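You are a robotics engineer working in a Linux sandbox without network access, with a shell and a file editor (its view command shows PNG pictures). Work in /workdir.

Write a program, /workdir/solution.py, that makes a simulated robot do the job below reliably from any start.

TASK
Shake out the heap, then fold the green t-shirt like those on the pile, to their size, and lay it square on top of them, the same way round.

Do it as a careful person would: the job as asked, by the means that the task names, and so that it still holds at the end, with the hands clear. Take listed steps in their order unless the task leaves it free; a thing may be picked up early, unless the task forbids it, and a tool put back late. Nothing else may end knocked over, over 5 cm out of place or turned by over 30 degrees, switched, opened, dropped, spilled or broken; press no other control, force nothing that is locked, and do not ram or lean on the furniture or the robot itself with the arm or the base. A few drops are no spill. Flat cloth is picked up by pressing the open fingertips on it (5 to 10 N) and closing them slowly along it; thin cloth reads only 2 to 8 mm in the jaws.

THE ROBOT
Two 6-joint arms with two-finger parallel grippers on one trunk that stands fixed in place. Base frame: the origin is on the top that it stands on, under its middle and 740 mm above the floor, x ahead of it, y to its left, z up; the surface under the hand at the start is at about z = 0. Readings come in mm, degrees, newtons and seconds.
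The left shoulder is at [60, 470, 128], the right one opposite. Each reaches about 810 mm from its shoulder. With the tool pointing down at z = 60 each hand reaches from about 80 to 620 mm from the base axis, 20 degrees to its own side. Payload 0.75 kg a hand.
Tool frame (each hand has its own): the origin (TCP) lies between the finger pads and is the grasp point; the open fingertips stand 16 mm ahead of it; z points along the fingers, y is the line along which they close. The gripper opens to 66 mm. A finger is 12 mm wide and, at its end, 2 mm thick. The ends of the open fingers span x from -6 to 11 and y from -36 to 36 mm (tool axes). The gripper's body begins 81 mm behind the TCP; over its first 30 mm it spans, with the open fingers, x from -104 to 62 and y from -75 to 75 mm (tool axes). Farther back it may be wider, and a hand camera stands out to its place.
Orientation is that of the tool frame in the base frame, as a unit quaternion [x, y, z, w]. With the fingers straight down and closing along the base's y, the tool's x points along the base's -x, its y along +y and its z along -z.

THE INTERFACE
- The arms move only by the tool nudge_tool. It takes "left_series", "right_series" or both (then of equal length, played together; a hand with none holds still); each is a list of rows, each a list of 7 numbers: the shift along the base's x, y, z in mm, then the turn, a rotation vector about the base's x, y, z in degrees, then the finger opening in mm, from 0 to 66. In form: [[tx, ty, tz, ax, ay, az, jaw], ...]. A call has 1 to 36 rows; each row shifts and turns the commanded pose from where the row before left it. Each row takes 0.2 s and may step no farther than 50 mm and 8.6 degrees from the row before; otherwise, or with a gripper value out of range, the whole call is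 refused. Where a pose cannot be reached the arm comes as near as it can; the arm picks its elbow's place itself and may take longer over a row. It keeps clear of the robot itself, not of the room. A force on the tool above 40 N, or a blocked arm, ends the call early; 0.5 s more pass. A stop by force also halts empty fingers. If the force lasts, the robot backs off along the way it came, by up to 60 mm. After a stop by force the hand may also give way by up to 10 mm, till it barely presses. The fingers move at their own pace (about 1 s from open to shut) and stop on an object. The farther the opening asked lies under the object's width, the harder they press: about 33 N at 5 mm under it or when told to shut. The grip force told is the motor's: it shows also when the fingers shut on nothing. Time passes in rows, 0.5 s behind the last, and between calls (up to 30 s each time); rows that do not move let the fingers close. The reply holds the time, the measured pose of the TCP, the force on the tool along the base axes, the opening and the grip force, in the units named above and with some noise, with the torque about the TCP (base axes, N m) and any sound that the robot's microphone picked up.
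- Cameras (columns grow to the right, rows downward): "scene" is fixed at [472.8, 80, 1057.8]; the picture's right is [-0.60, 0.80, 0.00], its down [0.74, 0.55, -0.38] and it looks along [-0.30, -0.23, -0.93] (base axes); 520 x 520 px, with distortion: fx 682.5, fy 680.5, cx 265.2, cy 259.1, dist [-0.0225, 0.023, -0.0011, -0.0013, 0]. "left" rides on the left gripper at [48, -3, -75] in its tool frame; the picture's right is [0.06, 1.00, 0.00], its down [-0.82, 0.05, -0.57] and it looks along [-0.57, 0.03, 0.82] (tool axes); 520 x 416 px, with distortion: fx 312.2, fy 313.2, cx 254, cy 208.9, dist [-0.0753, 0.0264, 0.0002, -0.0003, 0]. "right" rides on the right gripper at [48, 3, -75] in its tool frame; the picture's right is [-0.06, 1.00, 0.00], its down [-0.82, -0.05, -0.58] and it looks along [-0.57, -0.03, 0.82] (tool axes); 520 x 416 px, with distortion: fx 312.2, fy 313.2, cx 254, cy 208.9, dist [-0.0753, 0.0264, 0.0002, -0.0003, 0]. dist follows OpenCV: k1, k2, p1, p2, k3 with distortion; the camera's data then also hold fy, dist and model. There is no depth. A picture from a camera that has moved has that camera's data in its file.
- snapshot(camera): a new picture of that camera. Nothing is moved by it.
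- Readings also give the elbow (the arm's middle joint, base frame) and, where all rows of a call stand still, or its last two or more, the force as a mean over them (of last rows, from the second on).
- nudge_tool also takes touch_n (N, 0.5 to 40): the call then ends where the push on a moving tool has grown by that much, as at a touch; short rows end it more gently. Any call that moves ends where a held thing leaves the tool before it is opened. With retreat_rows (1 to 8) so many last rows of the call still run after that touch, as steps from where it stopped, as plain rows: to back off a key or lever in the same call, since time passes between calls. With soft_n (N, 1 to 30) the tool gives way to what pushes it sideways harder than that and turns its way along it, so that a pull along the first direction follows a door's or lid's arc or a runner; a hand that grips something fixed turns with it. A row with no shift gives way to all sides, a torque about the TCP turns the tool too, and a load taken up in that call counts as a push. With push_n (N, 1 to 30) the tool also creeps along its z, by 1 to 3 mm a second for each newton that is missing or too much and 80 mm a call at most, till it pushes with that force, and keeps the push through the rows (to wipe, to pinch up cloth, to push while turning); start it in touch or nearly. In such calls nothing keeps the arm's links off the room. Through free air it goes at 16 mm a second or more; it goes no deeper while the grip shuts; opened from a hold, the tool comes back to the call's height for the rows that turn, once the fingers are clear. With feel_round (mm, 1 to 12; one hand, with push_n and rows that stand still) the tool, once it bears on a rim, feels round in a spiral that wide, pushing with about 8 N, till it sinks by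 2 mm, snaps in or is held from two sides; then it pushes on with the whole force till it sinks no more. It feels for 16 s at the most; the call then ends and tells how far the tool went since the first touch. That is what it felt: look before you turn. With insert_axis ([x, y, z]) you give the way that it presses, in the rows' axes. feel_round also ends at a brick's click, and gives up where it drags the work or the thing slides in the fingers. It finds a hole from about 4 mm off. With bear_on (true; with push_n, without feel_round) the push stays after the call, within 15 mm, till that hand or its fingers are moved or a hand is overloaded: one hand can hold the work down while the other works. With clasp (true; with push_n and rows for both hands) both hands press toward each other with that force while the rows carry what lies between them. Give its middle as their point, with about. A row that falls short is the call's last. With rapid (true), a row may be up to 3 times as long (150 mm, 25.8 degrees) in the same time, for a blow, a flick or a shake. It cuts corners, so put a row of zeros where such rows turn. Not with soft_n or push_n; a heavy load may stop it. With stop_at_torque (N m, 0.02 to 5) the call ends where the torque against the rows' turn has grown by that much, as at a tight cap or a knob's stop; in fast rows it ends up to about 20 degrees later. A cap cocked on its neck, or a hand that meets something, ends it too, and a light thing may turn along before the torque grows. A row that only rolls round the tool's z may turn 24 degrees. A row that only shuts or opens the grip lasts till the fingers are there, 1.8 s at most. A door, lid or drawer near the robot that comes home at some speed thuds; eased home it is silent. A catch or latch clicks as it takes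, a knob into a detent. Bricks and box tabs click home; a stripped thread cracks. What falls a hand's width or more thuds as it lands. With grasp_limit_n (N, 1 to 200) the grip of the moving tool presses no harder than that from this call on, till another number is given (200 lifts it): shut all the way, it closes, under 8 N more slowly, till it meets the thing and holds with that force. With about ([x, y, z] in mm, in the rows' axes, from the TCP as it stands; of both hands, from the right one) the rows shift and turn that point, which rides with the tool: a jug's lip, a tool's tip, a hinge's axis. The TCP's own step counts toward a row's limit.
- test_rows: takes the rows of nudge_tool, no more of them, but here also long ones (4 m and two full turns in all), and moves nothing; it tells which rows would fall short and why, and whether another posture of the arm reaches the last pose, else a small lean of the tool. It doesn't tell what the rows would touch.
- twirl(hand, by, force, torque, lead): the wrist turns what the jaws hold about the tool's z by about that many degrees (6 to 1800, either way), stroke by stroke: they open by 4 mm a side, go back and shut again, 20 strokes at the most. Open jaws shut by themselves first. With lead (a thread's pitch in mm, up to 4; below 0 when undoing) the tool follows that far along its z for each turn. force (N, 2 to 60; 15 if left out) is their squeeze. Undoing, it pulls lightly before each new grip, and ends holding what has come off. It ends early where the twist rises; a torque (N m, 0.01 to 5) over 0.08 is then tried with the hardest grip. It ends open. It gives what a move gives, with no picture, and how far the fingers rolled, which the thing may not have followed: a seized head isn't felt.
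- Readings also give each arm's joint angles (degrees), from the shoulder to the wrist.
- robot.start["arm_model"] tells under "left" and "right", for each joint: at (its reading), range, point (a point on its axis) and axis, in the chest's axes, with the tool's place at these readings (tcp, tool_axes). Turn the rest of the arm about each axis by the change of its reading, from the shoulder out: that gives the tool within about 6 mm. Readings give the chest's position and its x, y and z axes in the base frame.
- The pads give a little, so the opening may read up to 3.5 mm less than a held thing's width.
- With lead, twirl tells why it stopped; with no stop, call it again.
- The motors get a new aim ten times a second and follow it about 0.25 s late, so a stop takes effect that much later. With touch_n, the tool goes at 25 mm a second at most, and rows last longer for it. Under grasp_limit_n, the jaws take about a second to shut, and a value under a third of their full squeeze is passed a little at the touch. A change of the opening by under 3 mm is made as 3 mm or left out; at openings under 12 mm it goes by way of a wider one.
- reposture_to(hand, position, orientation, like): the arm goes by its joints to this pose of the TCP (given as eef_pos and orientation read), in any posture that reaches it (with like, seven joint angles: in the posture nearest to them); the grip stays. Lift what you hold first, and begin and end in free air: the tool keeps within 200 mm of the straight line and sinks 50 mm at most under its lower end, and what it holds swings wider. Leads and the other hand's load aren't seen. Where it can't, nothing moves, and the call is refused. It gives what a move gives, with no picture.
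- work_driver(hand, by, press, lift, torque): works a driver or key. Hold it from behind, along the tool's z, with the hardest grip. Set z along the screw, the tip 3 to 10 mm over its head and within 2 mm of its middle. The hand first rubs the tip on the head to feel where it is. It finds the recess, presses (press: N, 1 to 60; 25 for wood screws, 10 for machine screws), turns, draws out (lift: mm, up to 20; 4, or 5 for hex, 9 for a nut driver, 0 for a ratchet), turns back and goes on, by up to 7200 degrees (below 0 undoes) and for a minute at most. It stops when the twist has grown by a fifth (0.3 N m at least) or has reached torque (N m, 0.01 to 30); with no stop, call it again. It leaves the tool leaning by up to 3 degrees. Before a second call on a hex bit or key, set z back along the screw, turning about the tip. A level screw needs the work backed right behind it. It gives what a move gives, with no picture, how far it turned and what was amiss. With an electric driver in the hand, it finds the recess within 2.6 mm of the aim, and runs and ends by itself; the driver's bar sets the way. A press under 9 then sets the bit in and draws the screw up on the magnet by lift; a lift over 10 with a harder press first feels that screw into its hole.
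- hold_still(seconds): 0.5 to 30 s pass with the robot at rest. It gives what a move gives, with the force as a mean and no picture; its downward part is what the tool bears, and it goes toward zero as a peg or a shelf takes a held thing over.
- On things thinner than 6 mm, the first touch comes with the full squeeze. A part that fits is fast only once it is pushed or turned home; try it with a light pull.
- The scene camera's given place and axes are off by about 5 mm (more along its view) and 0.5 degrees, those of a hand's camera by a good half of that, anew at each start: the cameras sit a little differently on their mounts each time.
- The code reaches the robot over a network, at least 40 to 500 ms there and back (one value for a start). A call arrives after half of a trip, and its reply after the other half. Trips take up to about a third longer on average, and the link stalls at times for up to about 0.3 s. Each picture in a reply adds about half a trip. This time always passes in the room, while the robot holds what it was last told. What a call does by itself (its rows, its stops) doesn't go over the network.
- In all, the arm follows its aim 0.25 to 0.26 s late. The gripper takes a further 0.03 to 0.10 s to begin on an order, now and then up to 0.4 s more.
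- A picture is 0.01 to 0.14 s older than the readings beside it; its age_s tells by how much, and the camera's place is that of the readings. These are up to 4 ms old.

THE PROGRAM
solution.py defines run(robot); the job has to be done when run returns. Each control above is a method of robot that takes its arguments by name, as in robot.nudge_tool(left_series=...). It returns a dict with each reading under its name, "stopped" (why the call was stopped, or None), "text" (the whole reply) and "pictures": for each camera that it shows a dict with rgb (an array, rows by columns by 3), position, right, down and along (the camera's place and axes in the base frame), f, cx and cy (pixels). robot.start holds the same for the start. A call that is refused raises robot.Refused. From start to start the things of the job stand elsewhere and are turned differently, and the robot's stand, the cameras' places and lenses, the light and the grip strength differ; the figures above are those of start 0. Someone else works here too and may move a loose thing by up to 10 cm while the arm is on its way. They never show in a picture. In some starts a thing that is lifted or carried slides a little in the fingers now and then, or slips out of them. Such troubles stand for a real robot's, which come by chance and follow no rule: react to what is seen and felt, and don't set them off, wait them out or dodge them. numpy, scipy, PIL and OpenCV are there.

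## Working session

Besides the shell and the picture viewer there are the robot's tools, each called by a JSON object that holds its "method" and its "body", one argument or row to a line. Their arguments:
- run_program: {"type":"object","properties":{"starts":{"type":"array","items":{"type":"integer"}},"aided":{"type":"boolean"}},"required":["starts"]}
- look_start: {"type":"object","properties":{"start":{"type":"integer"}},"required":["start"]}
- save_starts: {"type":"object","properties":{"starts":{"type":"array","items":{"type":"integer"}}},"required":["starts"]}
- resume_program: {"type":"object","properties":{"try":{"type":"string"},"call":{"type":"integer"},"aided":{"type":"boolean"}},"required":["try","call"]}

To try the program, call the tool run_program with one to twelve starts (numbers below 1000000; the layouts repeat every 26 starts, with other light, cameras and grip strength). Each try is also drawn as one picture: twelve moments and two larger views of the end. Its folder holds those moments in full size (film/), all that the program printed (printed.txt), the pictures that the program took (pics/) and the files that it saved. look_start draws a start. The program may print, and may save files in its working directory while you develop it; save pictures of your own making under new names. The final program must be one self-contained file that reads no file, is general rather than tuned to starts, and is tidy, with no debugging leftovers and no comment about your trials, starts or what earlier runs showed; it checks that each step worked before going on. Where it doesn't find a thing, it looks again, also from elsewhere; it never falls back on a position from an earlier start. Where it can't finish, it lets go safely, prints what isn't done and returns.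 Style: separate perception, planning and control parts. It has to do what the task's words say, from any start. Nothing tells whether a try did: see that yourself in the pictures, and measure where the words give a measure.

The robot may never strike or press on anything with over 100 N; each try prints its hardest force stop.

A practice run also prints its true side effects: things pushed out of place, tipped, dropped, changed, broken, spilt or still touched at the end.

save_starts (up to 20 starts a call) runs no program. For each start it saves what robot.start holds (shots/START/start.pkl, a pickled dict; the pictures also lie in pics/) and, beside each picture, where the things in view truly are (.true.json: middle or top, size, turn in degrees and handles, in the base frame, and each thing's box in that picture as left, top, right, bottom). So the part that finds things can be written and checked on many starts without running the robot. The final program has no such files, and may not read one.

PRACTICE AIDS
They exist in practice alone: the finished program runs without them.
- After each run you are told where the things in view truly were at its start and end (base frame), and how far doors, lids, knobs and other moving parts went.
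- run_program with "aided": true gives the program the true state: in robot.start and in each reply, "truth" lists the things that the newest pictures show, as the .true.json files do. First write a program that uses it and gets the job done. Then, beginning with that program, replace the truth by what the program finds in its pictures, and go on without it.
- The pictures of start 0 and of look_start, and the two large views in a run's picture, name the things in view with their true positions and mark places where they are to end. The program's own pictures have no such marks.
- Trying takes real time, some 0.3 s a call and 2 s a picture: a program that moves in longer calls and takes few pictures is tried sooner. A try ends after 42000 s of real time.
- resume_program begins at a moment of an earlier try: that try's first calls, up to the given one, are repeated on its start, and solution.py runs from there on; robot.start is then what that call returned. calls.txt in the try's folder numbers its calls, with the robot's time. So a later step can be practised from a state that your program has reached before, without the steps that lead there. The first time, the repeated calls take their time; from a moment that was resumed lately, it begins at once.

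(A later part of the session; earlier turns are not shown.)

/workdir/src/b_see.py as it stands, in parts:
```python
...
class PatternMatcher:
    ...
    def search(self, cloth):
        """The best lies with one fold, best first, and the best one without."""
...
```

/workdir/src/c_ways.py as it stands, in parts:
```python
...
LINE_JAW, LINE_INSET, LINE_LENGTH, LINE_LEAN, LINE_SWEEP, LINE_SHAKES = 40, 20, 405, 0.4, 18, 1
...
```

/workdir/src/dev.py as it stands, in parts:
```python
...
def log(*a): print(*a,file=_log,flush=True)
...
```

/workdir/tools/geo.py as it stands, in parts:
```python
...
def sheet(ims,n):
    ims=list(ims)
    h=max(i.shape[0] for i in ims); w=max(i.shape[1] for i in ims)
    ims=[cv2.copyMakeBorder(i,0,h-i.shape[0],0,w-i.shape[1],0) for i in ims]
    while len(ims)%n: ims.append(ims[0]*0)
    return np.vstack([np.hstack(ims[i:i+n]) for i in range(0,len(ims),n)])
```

View /workdir/view/a.png

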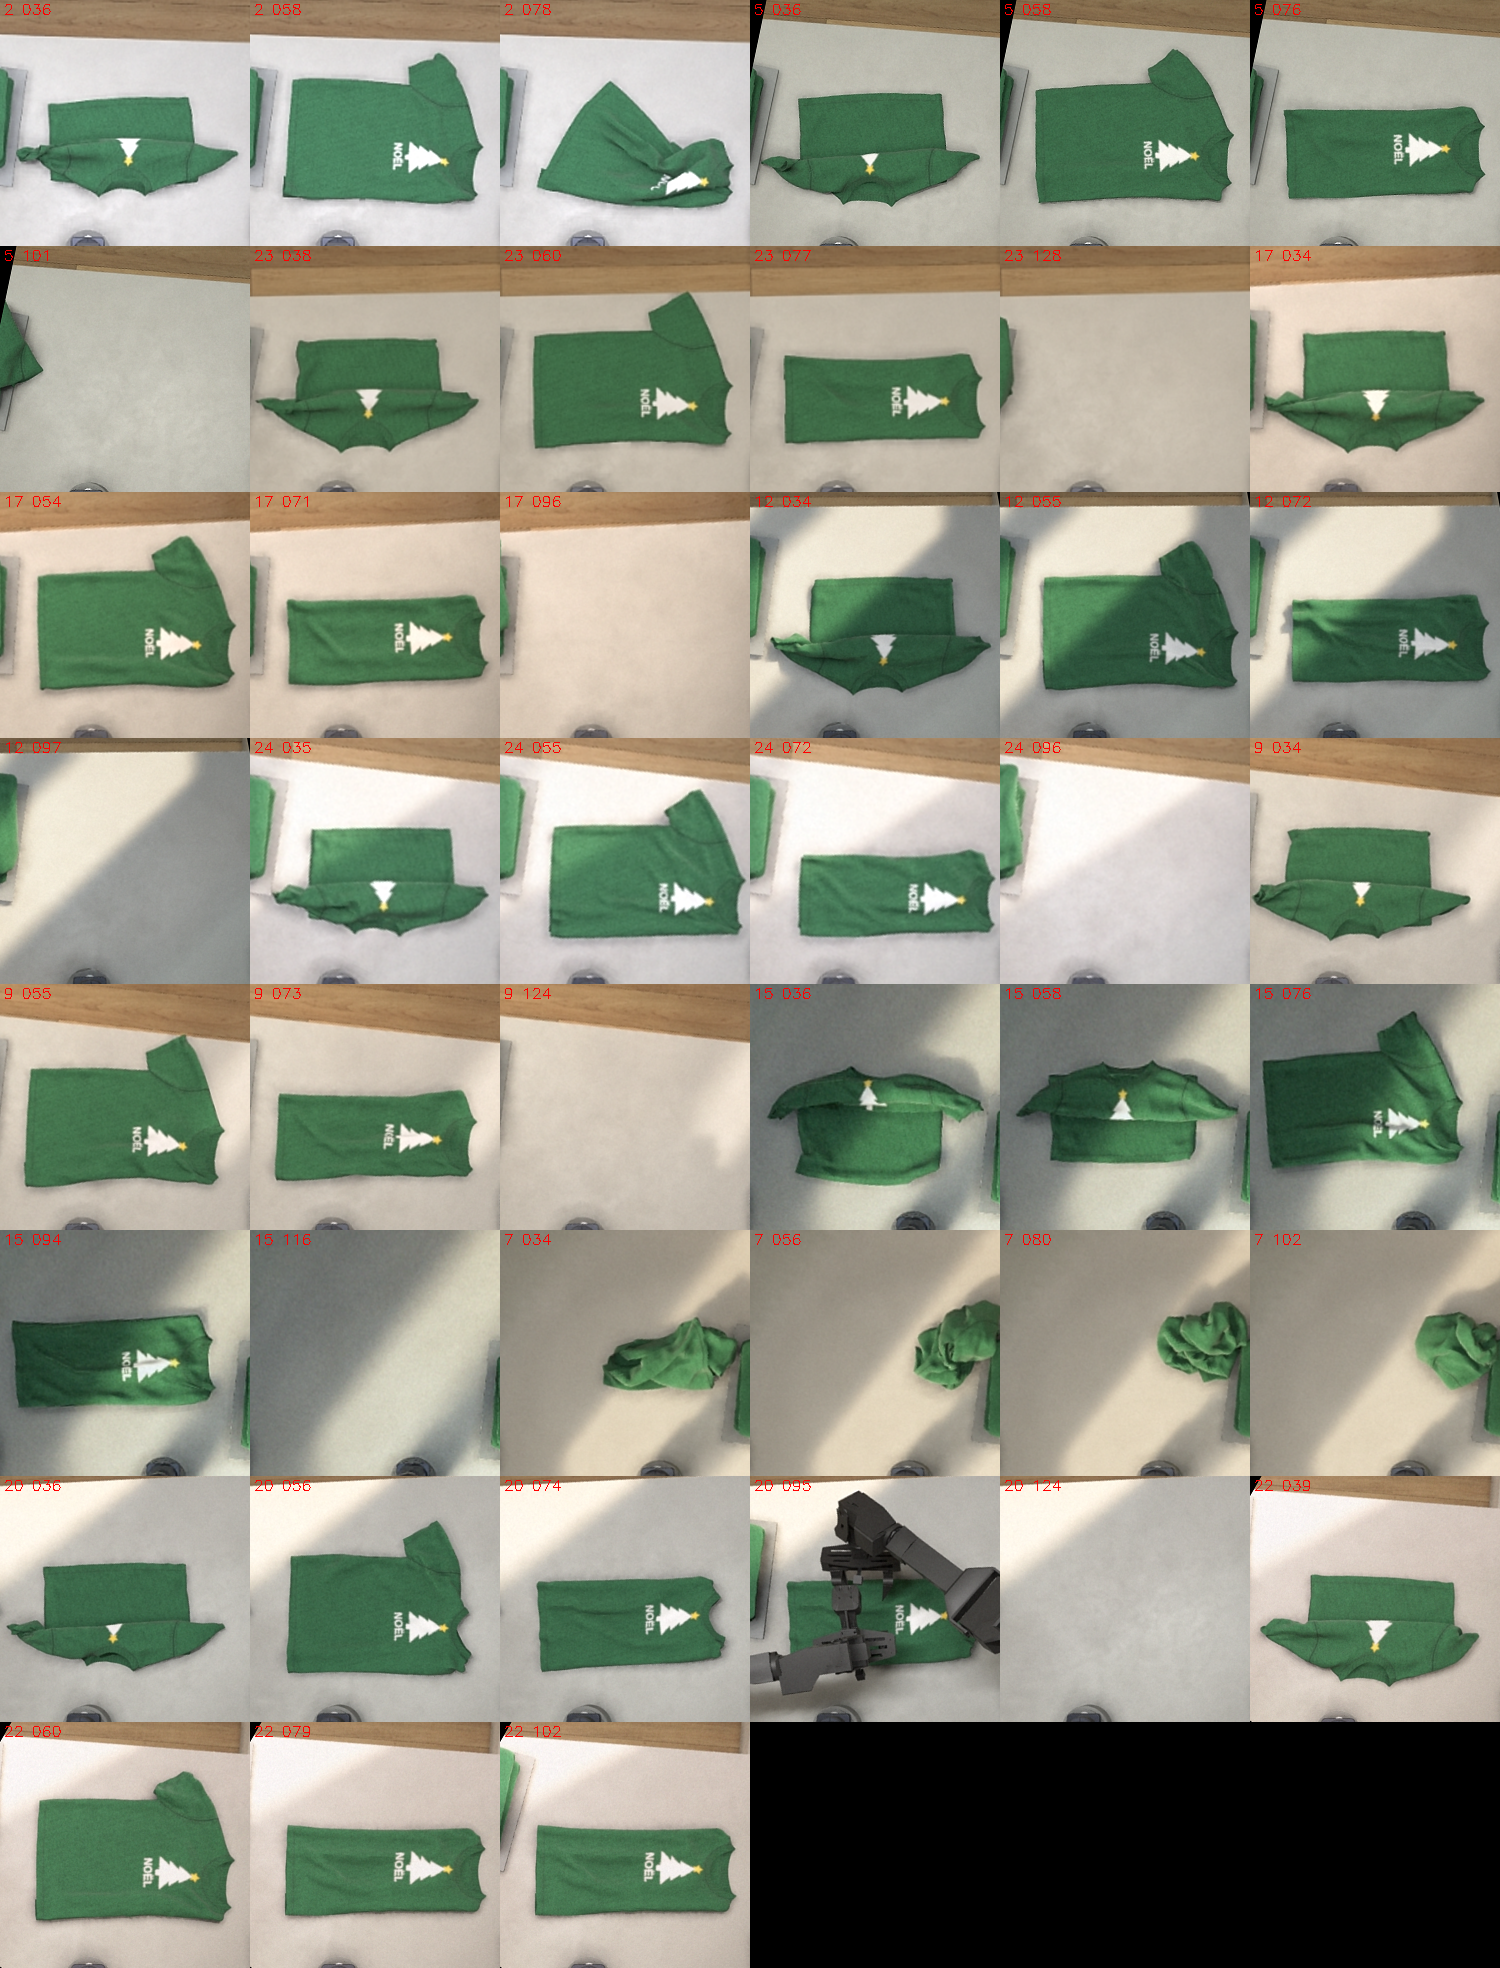

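View /workdir/view/b.png

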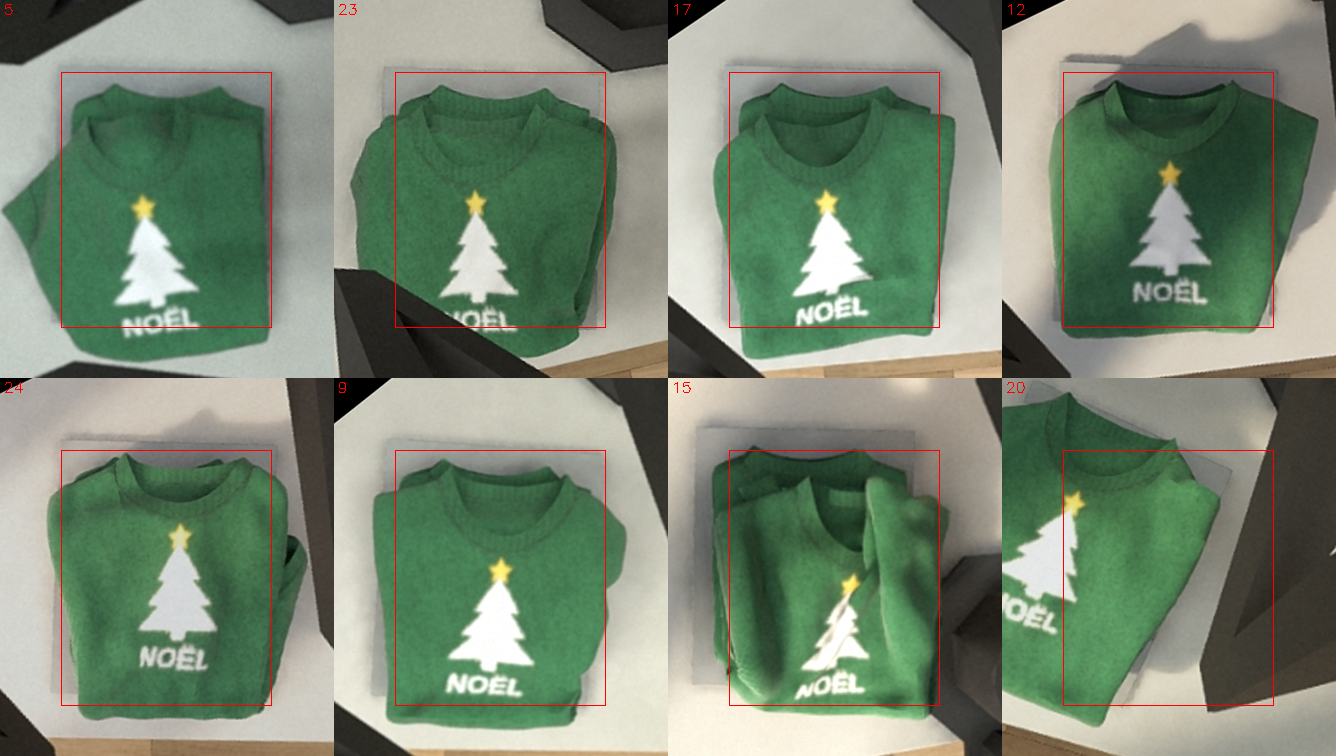

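```bash
cd /workdir/tools; export OMP_NUM_THREADS=1
cat > score.py <<'E'
"""score.py run: true corners of the shirt in the frame of the pile's top shirt"""
import sys,glob,re,json,numpy as np
for d in sorted(glob.glob(f'/workdir/runs/{sys.argv[1]}_*'),key=lambda d:int(re.search(r'start(\d+)',d)[1])):
    t=open(d+'/log.txt').read(); m=re.search(r'END #\d+ pile \((\[.*?\]), (-?[\d.]+)\)\n.*own (\[.*\]) neck (\[.*?\]) open ([\d.]+) top ([\d.]+) corners (\[.*\]) sides (.*)',t)
    if not m: continue
    c=np.array(eval(m[1])); a=np.radians(float(m[2])); R=np.array([[np.cos(a),np.sin(a)],[-np.sin(a),np.cos(a)]]); L=lambda s:np.round((np.array(eval(s))[...,:2]-c)@R.T).astype(int).tolist()
    if abs(np.mean(L(m[7]),0)).max()<90: print(d.split('start')[1],'corners',L(m[7]),'sides',m[8],'own',L(m[3]),'neck',L(m[4]),'open',m[5],'top',m[6])
E
python score.py 020 | sed 's/, /,/g'; python -c "
import json
for t in json.load(open('/workdir/shots/2/pics/000_scene.true.json'))['things']: print(t)"; grep -v "^ *!" ../runs/020_start1/log.txt | cut -c1-200 | head -20; sed -n '/PLAN_HANG/,$p' ../runs/020_start7/log.txt | head -16 | cut -c1-230 | sed 's/, /,/g'; grep "PILE\|PUSH\|block" ../runs/020_start22/log.txt | tail -8
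```

```text
5 corners [[-131,81],[-122,-86],[73,-73],[-9,171]] sides [152,168,195,258] own [[55,46],[70,-21],[-7,27],[30,115]] neck [73,30] open 0.3 top 91.0
9 corners [[-126,89],[-123,-72],[60,-112],[69,107]] sides [196,161,188,219] own [[55,46],[61,-67],[53,6],[35,-20]] neck [87,-9] open 0.29 top 87.0
12 corners [[-114,-73],[71,-127],[73,102],[-123,88]] sides [161,193,229,196] own [[65,57],[78,-91],[50,-24],[54,29]] neck [91,-3] open 0.32 top 86.0
15 corners [[-114,-99],[52,-142],[71,67],[-116,68]] sides [167,172,210,188] own [[84,38],[57,-131],[19,-24],[25,-7]] neck [68,-41] open 0.28 top 96.0
17 corners [[-139,86],[-119,-83],[73,-101],[43,108]] sides [183,170,193,212] own [[56,51],[81,-75],[21,13],[23,-11]] neck [69,15] open 0.28 top 87.0
20 corners [[-133,89],[-130,-101],[89,-106],[73,107]] sides [207,190,220,214] own [[-8,47],[21,-87],[24,-18],[51,-13]] neck [114,2] open 0.35 top 87.0
23 corners [[-110,-71],[69,-106],[74,103],[-125,98]] sides [170,183,209,199] own [[75,92],[75,-97],[35,25],[47,99]] neck [74,14] open 0.32 top 89.0
24 corners [[-131,70],[-120,-90],[83,-104],[68,110]] sides [203,160,204,215] own [[38,83],[32,-104],[30,6],[60,-1]] neck [98,-15] open 0.31 top 90.0
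{'name': 'green t-shirt', 'centre': [137.0, -160.0, 32.0], 'corners': [[243.0, -200.0, 4.0], [78.0, -47.0, 8.0], [34.0, -126.0, 2.0], [218.0, -252.0, 3.0]], 'top_z': 111.0, 'own_corners': [[216.0, -147.0, 1.0], [145.0, -163.0, 1.0], [79.0, -67.0, 1.0], [200.0, -231.0, 1.0]], 'lies_open': 0.21, 'neck': [52.0, -146.0, 5.0], 'box': [285, 277, 360, 355]}
{'name': 'folded green t-shirt', 'centre': [293.0, 265.0, 39.0], 'size': [189.0, 229.0, 21.0], 'yaw': 84.0, 'tilt': 0, 'foot_top_z': [29.0, 50.0], 'box': [131, 218, 204, 300]}
{'name': 'folded green t-shirt', 'centre': [283.0, 266.0, 18.0], 'size': [189.0, 229.0, 21.0], 'yaw': 82.0, 'tilt': 0, 'foot_top_z': [6.0, 30.0], 'box': [134, 229, 209, 304]}
{'name': 'pile board', 'centre': [287.0, 261.0, 4.0], 'size': [220.0, 260.0, 8.0], 'yaw': 83.0, 'tilt': 0, 'foot_top_z': [0.0, 8.0], 'box': [125, 215, 220, 314]}
VARIANT LINE_JAW=46;LINE_LENGTH=410
PILE #10 None true ([80, -240], -10.0)
PILE #20 None true ([80, -240], -10.0)
PILE #36 None true ([80, -240], -10.0)
END #40 pile ([80, -240], -10.0)
     tee own [[81, 105, 1], [154, 101, 1], [193, -8, 1], [118, 181, 1]] neck [239, 61, 5] open 0.21 top 111.0 corners [[69, 163], [189, -27], [251, 38], [106, 206]] sides [57, 225, 90, 222]
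PLAN_HANG ([275,88],0.0,0)
  plan cost 28.6 cpu 2.0 ('l',[108,229,-27,0,-11],[275,313,-90,-12,33]) ('r',[285,130,117,0,33],[275,-137,90,0,11])
  plan cost 43.2 cpu 2.0 ('l',[108,229,-27,0,-11],[300,313,-90,-12,33]) ('r',[285,130,117,0,33],[300,-137,90,0,11])
  plan cost 49.4 cpu 2.0 ('l',[108,229,-27,0,-11],[250,313,-90,-12,33]) ('r',[285,130,117,0,33],[250,-137,90,0,0])
  offset #13 [108,229] [0,0] exp [0,0] agree 1.00 [278,213,5]
  offset #14 [285,130] [0,-6] exp [0,0] agree 0.80 [278,213,5]
settle #16 t28.7 w94 | l [109,228,14] c[110,230,10,-27,0,-11] F[0,-1,2] w30.0 | r [284,130,2] c[283,137,9,117,0,33] F[-5,-10,1] w30.0
press #19 t32.1 w186 | l [109,228,4] c[110,230,10,-27,0,-11] F[0,0,10] w29.8 | r [287,135,1] c[283,137,9,117,0,33] F[-5,-14,8] w29.5
  shut #20 t37.9 w413 | l [108,227,3] c[110,230,10,-27,0,-11] F[-1,-1,8] w2.5 | r [285,141,0] c[283,137,9,117,0,33] F[-5,-14,9] w2.8
SETBACK in carry : the cloth slipped out of the fingers
     ! stopped in row 9 (left hand): the held thing left the tool; the commanded pose is now the measured one
SETBACK in play : stopped in row 9 (left hand): the held thing left the tool; the commanded pose is now the measured one
LOOK #27 centre [274,-28] area 30844 print 0 star None
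     tee own [[337,-72,64],[229,124,2],[280,-141,47],[304,-163,60]] neck [318,-63,8] open 0.22 top 80.0 corners [[226,-134],[331,-138],[301,93],[218,128]] sides [262,105,233,90]
PLAN_HANG ([275,88],0.0,0)
  plan cost 23.1 cpu 1.5 ('l',[237,105,-57,0,11],[275,313,-90,-12,33]) ('r',[308,-148,104,0,-11],[275,-137,75,0,0])
PILE #10 ([413, 305], -180.0, [218, 182], 'star', [28, 1]) true ([408, 308], 177.0)
PILE close [405, 316] -180.0 true ([408, 308], 177.0)
    blocked right 22 [501, 193, 73] -1
PLAN_PUSH ([405, 316], -180.0, [218, 182]) 75 -14
PILE #74 ([402, 257], 168.7, [221, 182], 'star', [27, 0]) true ([399, 258], 165.0)
PILE close [395, 265] 168.7 true ([399, 258], 165.0)
    blocked right 22 [502, 188, 73] -1
```

```bash
cd /workdir/tools; ls ../runs/020_start1/pics | grep png | tr '\n' ' '; python - <<'E'
import cv2,glob,numpy as np
from geo import sheet
ims=[]
for f in sorted(glob.glob('/workdir/runs/020_start1/pics/*_right.png'))[1:5]+sorted(glob.glob('/workdir/runs/020_start15/pics/*_right.png'))[-1:]:
    im=cv2.imread(f); cv2.putText(im,f.split('/')[-1],(3,14),0,.5,(0,0,255)); ims.append(im)
im=cv2.imread(sorted(glob.glob('/workdir/runs/020_start15/film/*'))[-1]); print(im.shape); h,w=im.shape[:2]; ims.append(cv2.resize(im[int(h*.4):int(h*.8),int(w*.5):],(520,416)))
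cv2.imwrite('/workdir/view/a.png',sheet(ims,3))
E
sed -n '/PLAN_STACK/,$p' ../runs/020_start15/log.txt | tail -18 | cut -c1-200 | sed 's/, /,/g'; grep PILE ../runs/020_start15/log.txt
```

```text
000_left.png 000_right.png 000_scene.png 002_scene.png 005_right.png 008_right.png 011_right.png 013_right.png 014_left.png 015_right.png 017_right.png 020_right.png 022_right.png 024_right.png 027_left.png 029_right.png 032_left.png 035_right.png 037_right.png 039_right.png 042_right.png 044_right.png 046_right.png 049_scene.png (400, 640, 3)
  plan cost inf cpu 0.0
  plan cost 93.3 cpu 2.8 ('r',[216,106,2,0,22],[46,-317,100,-24,-33]) ('l',[316,110,2,0,-22],[55,-213,40,-24,-66])
PLAN_STACKING ([266,100],-87.9,[436,195]) ([169,-270],-4.5,[220,180])
  plan cost inf cpu 0.0
  plan cost 91.4 cpu 2.7 ('r',[216,106,2,0,22],[47,-312,100,-12,-33]) ('l',[316,110,2,0,-22],[55,-208,40,-24,-66])
  offset #77 [216,106] [9,-9] exp [2,-10] agree 1.00 [260,-98,2]
  offset #78 [316,110] [5,-8] exp [8,-16] agree 0.87 [260,-98,2]
settle #80 t164.6 w2444 | r [209,116,6] c[200,113,12,2,0,22] F[2,5,5] w56.2 | l [314,120,10] c[312,114,12,2,0,-22] F[-3,5,5] w55.8
press #81 t165.6 w2481 | r [209,116,6] c[200,113,12,2,0,22] F[2,8,9] w55.8 | l [314,119,9] c[312,114,12,2,0,-22] F[-1,4,7] w55.8
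  shut #82 t167.9 w2577 | r [207,116,6] c[200,113,12,2,0,22] F[-1,-6,9] w6.1 | l [311,115,9] c[312,114,12,2,0,-22] F[-3,3,9] w5.0
carry #83 t173.5 w2814 | r [294,-326,320] c[293,-331,325,100,12,11] F[-3,1,-3] w5.8 | l [301,-228,302] c[301,-228,325,85,-48,-66] F[-5,12,-4] w4.3
carry #84 t174.3 w2844 | r [291,-330,295] c[288,-337,300,100,12,11] F[4,2,2] w5.8 | l [303,-231,279] c[297,-228,310,85,-48,-66] F[5,-12,2] w4.3
carry #85 t176.2 w2920 | r [199,-323,194] c[200,-331,197,100,12,-22] F[2,6,2] w5.8 | l [204,-218,195] c[205,-218,207,55,-48,-66] F[0,-4,1] w4.7
carry #86 t177.9 w2996 | r [86,-316,89] c[86,-323,88,100,-12,-33] F[0,5,1] w5.8 | l [102,-210,88] c[94,-211,97,40,-24,-66] F[0,0,1] w4.7
carry #87 t178.9 w3035 | r [62,-314,70] c[61,-320,69,100,-12,-33] F[0,4,4] w5.8 | l [81,-211,72] c[62,-210,79,40,-24,-66] F[4,-9,4] w4.7
let_go #89 t181.8 w3156 | r [50,-333,137] c[48,-334,142,100,-12,-33] F[0,0,-3] w17.6 | l [48,-194,123] c[47,-194,152,40,-24,-66] F[3,-10,-3] w16.9
END #93 pile ([167,-267],-4.0)
     tee own [[253,-235,60],[215,-402,13],[184,-292,57],[191,-276,68]] neck [232,-313,56] open 0.28 top 96.0 corners [[46,-358],[209,-412],[243,-205],[56,-191]] sides [167,172,21
PILE #9 ([163, -272], -4.5, [220, 180], 'star', [26, 2]) true ([167, -267], -4.0)
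PILE close [169, -270] -4.5 true ([167, -267], -4.0)
```

View /workdir/view/a.png

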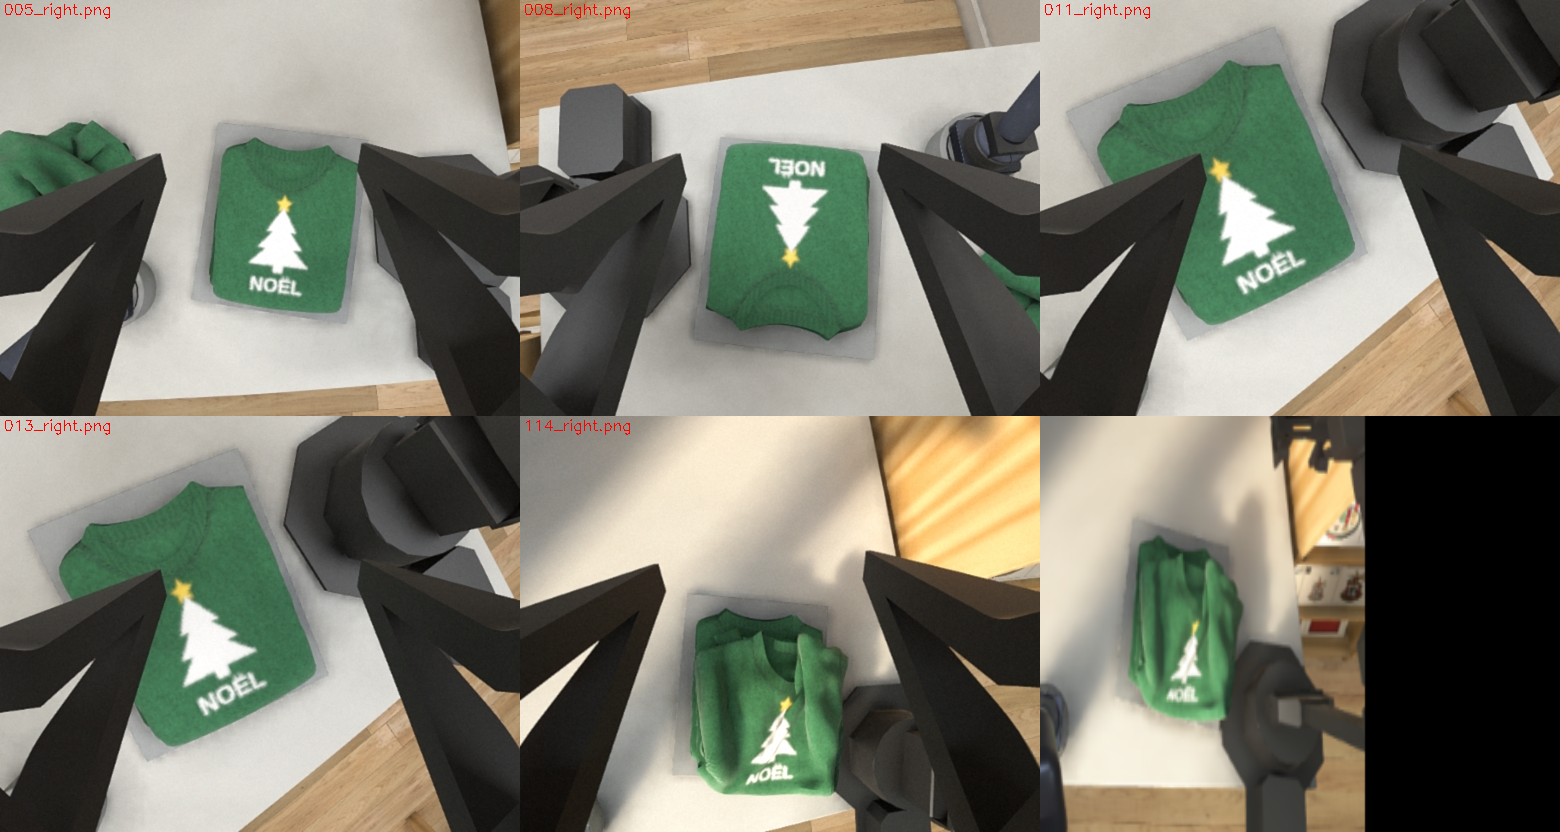

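```bash
cd /workdir && wc -l src/*.py tools/*.py
```

```text
   94 src/a_base.py
  364 src/b_see.py
  277 src/c_plan.py
  141 src/c_ways.py
  166 src/d_move.py
   72 src/dev.py
  292 src/e_task.py
   12 tools/all.py
   11 tools/build.py
   11 tools/crop.py
    4 tools/ed.py
   14 tools/ends.py
   84 tools/fake.py
   17 tools/fake2.py
   11 tools/fin.py
   29 tools/geo.py
   10 tools/hand.py
    3 tools/lib.py
   15 tools/looks.py
   11 tools/make.py
    7 tools/o2.py
   19 tools/overview.py
    8 tools/pics.py
    7 tools/piles.py
   20 tools/ptest.py
    7 tools/score.py
   11 tools/seq.py
   10 tools/story.py
   11 tools/theap.py
   12 tools/toff.py
   13 tools/tops.py
   26 tools/tsee.py
   15 tools/tstack.py
   11 tools/widths.py
 1815 total
```

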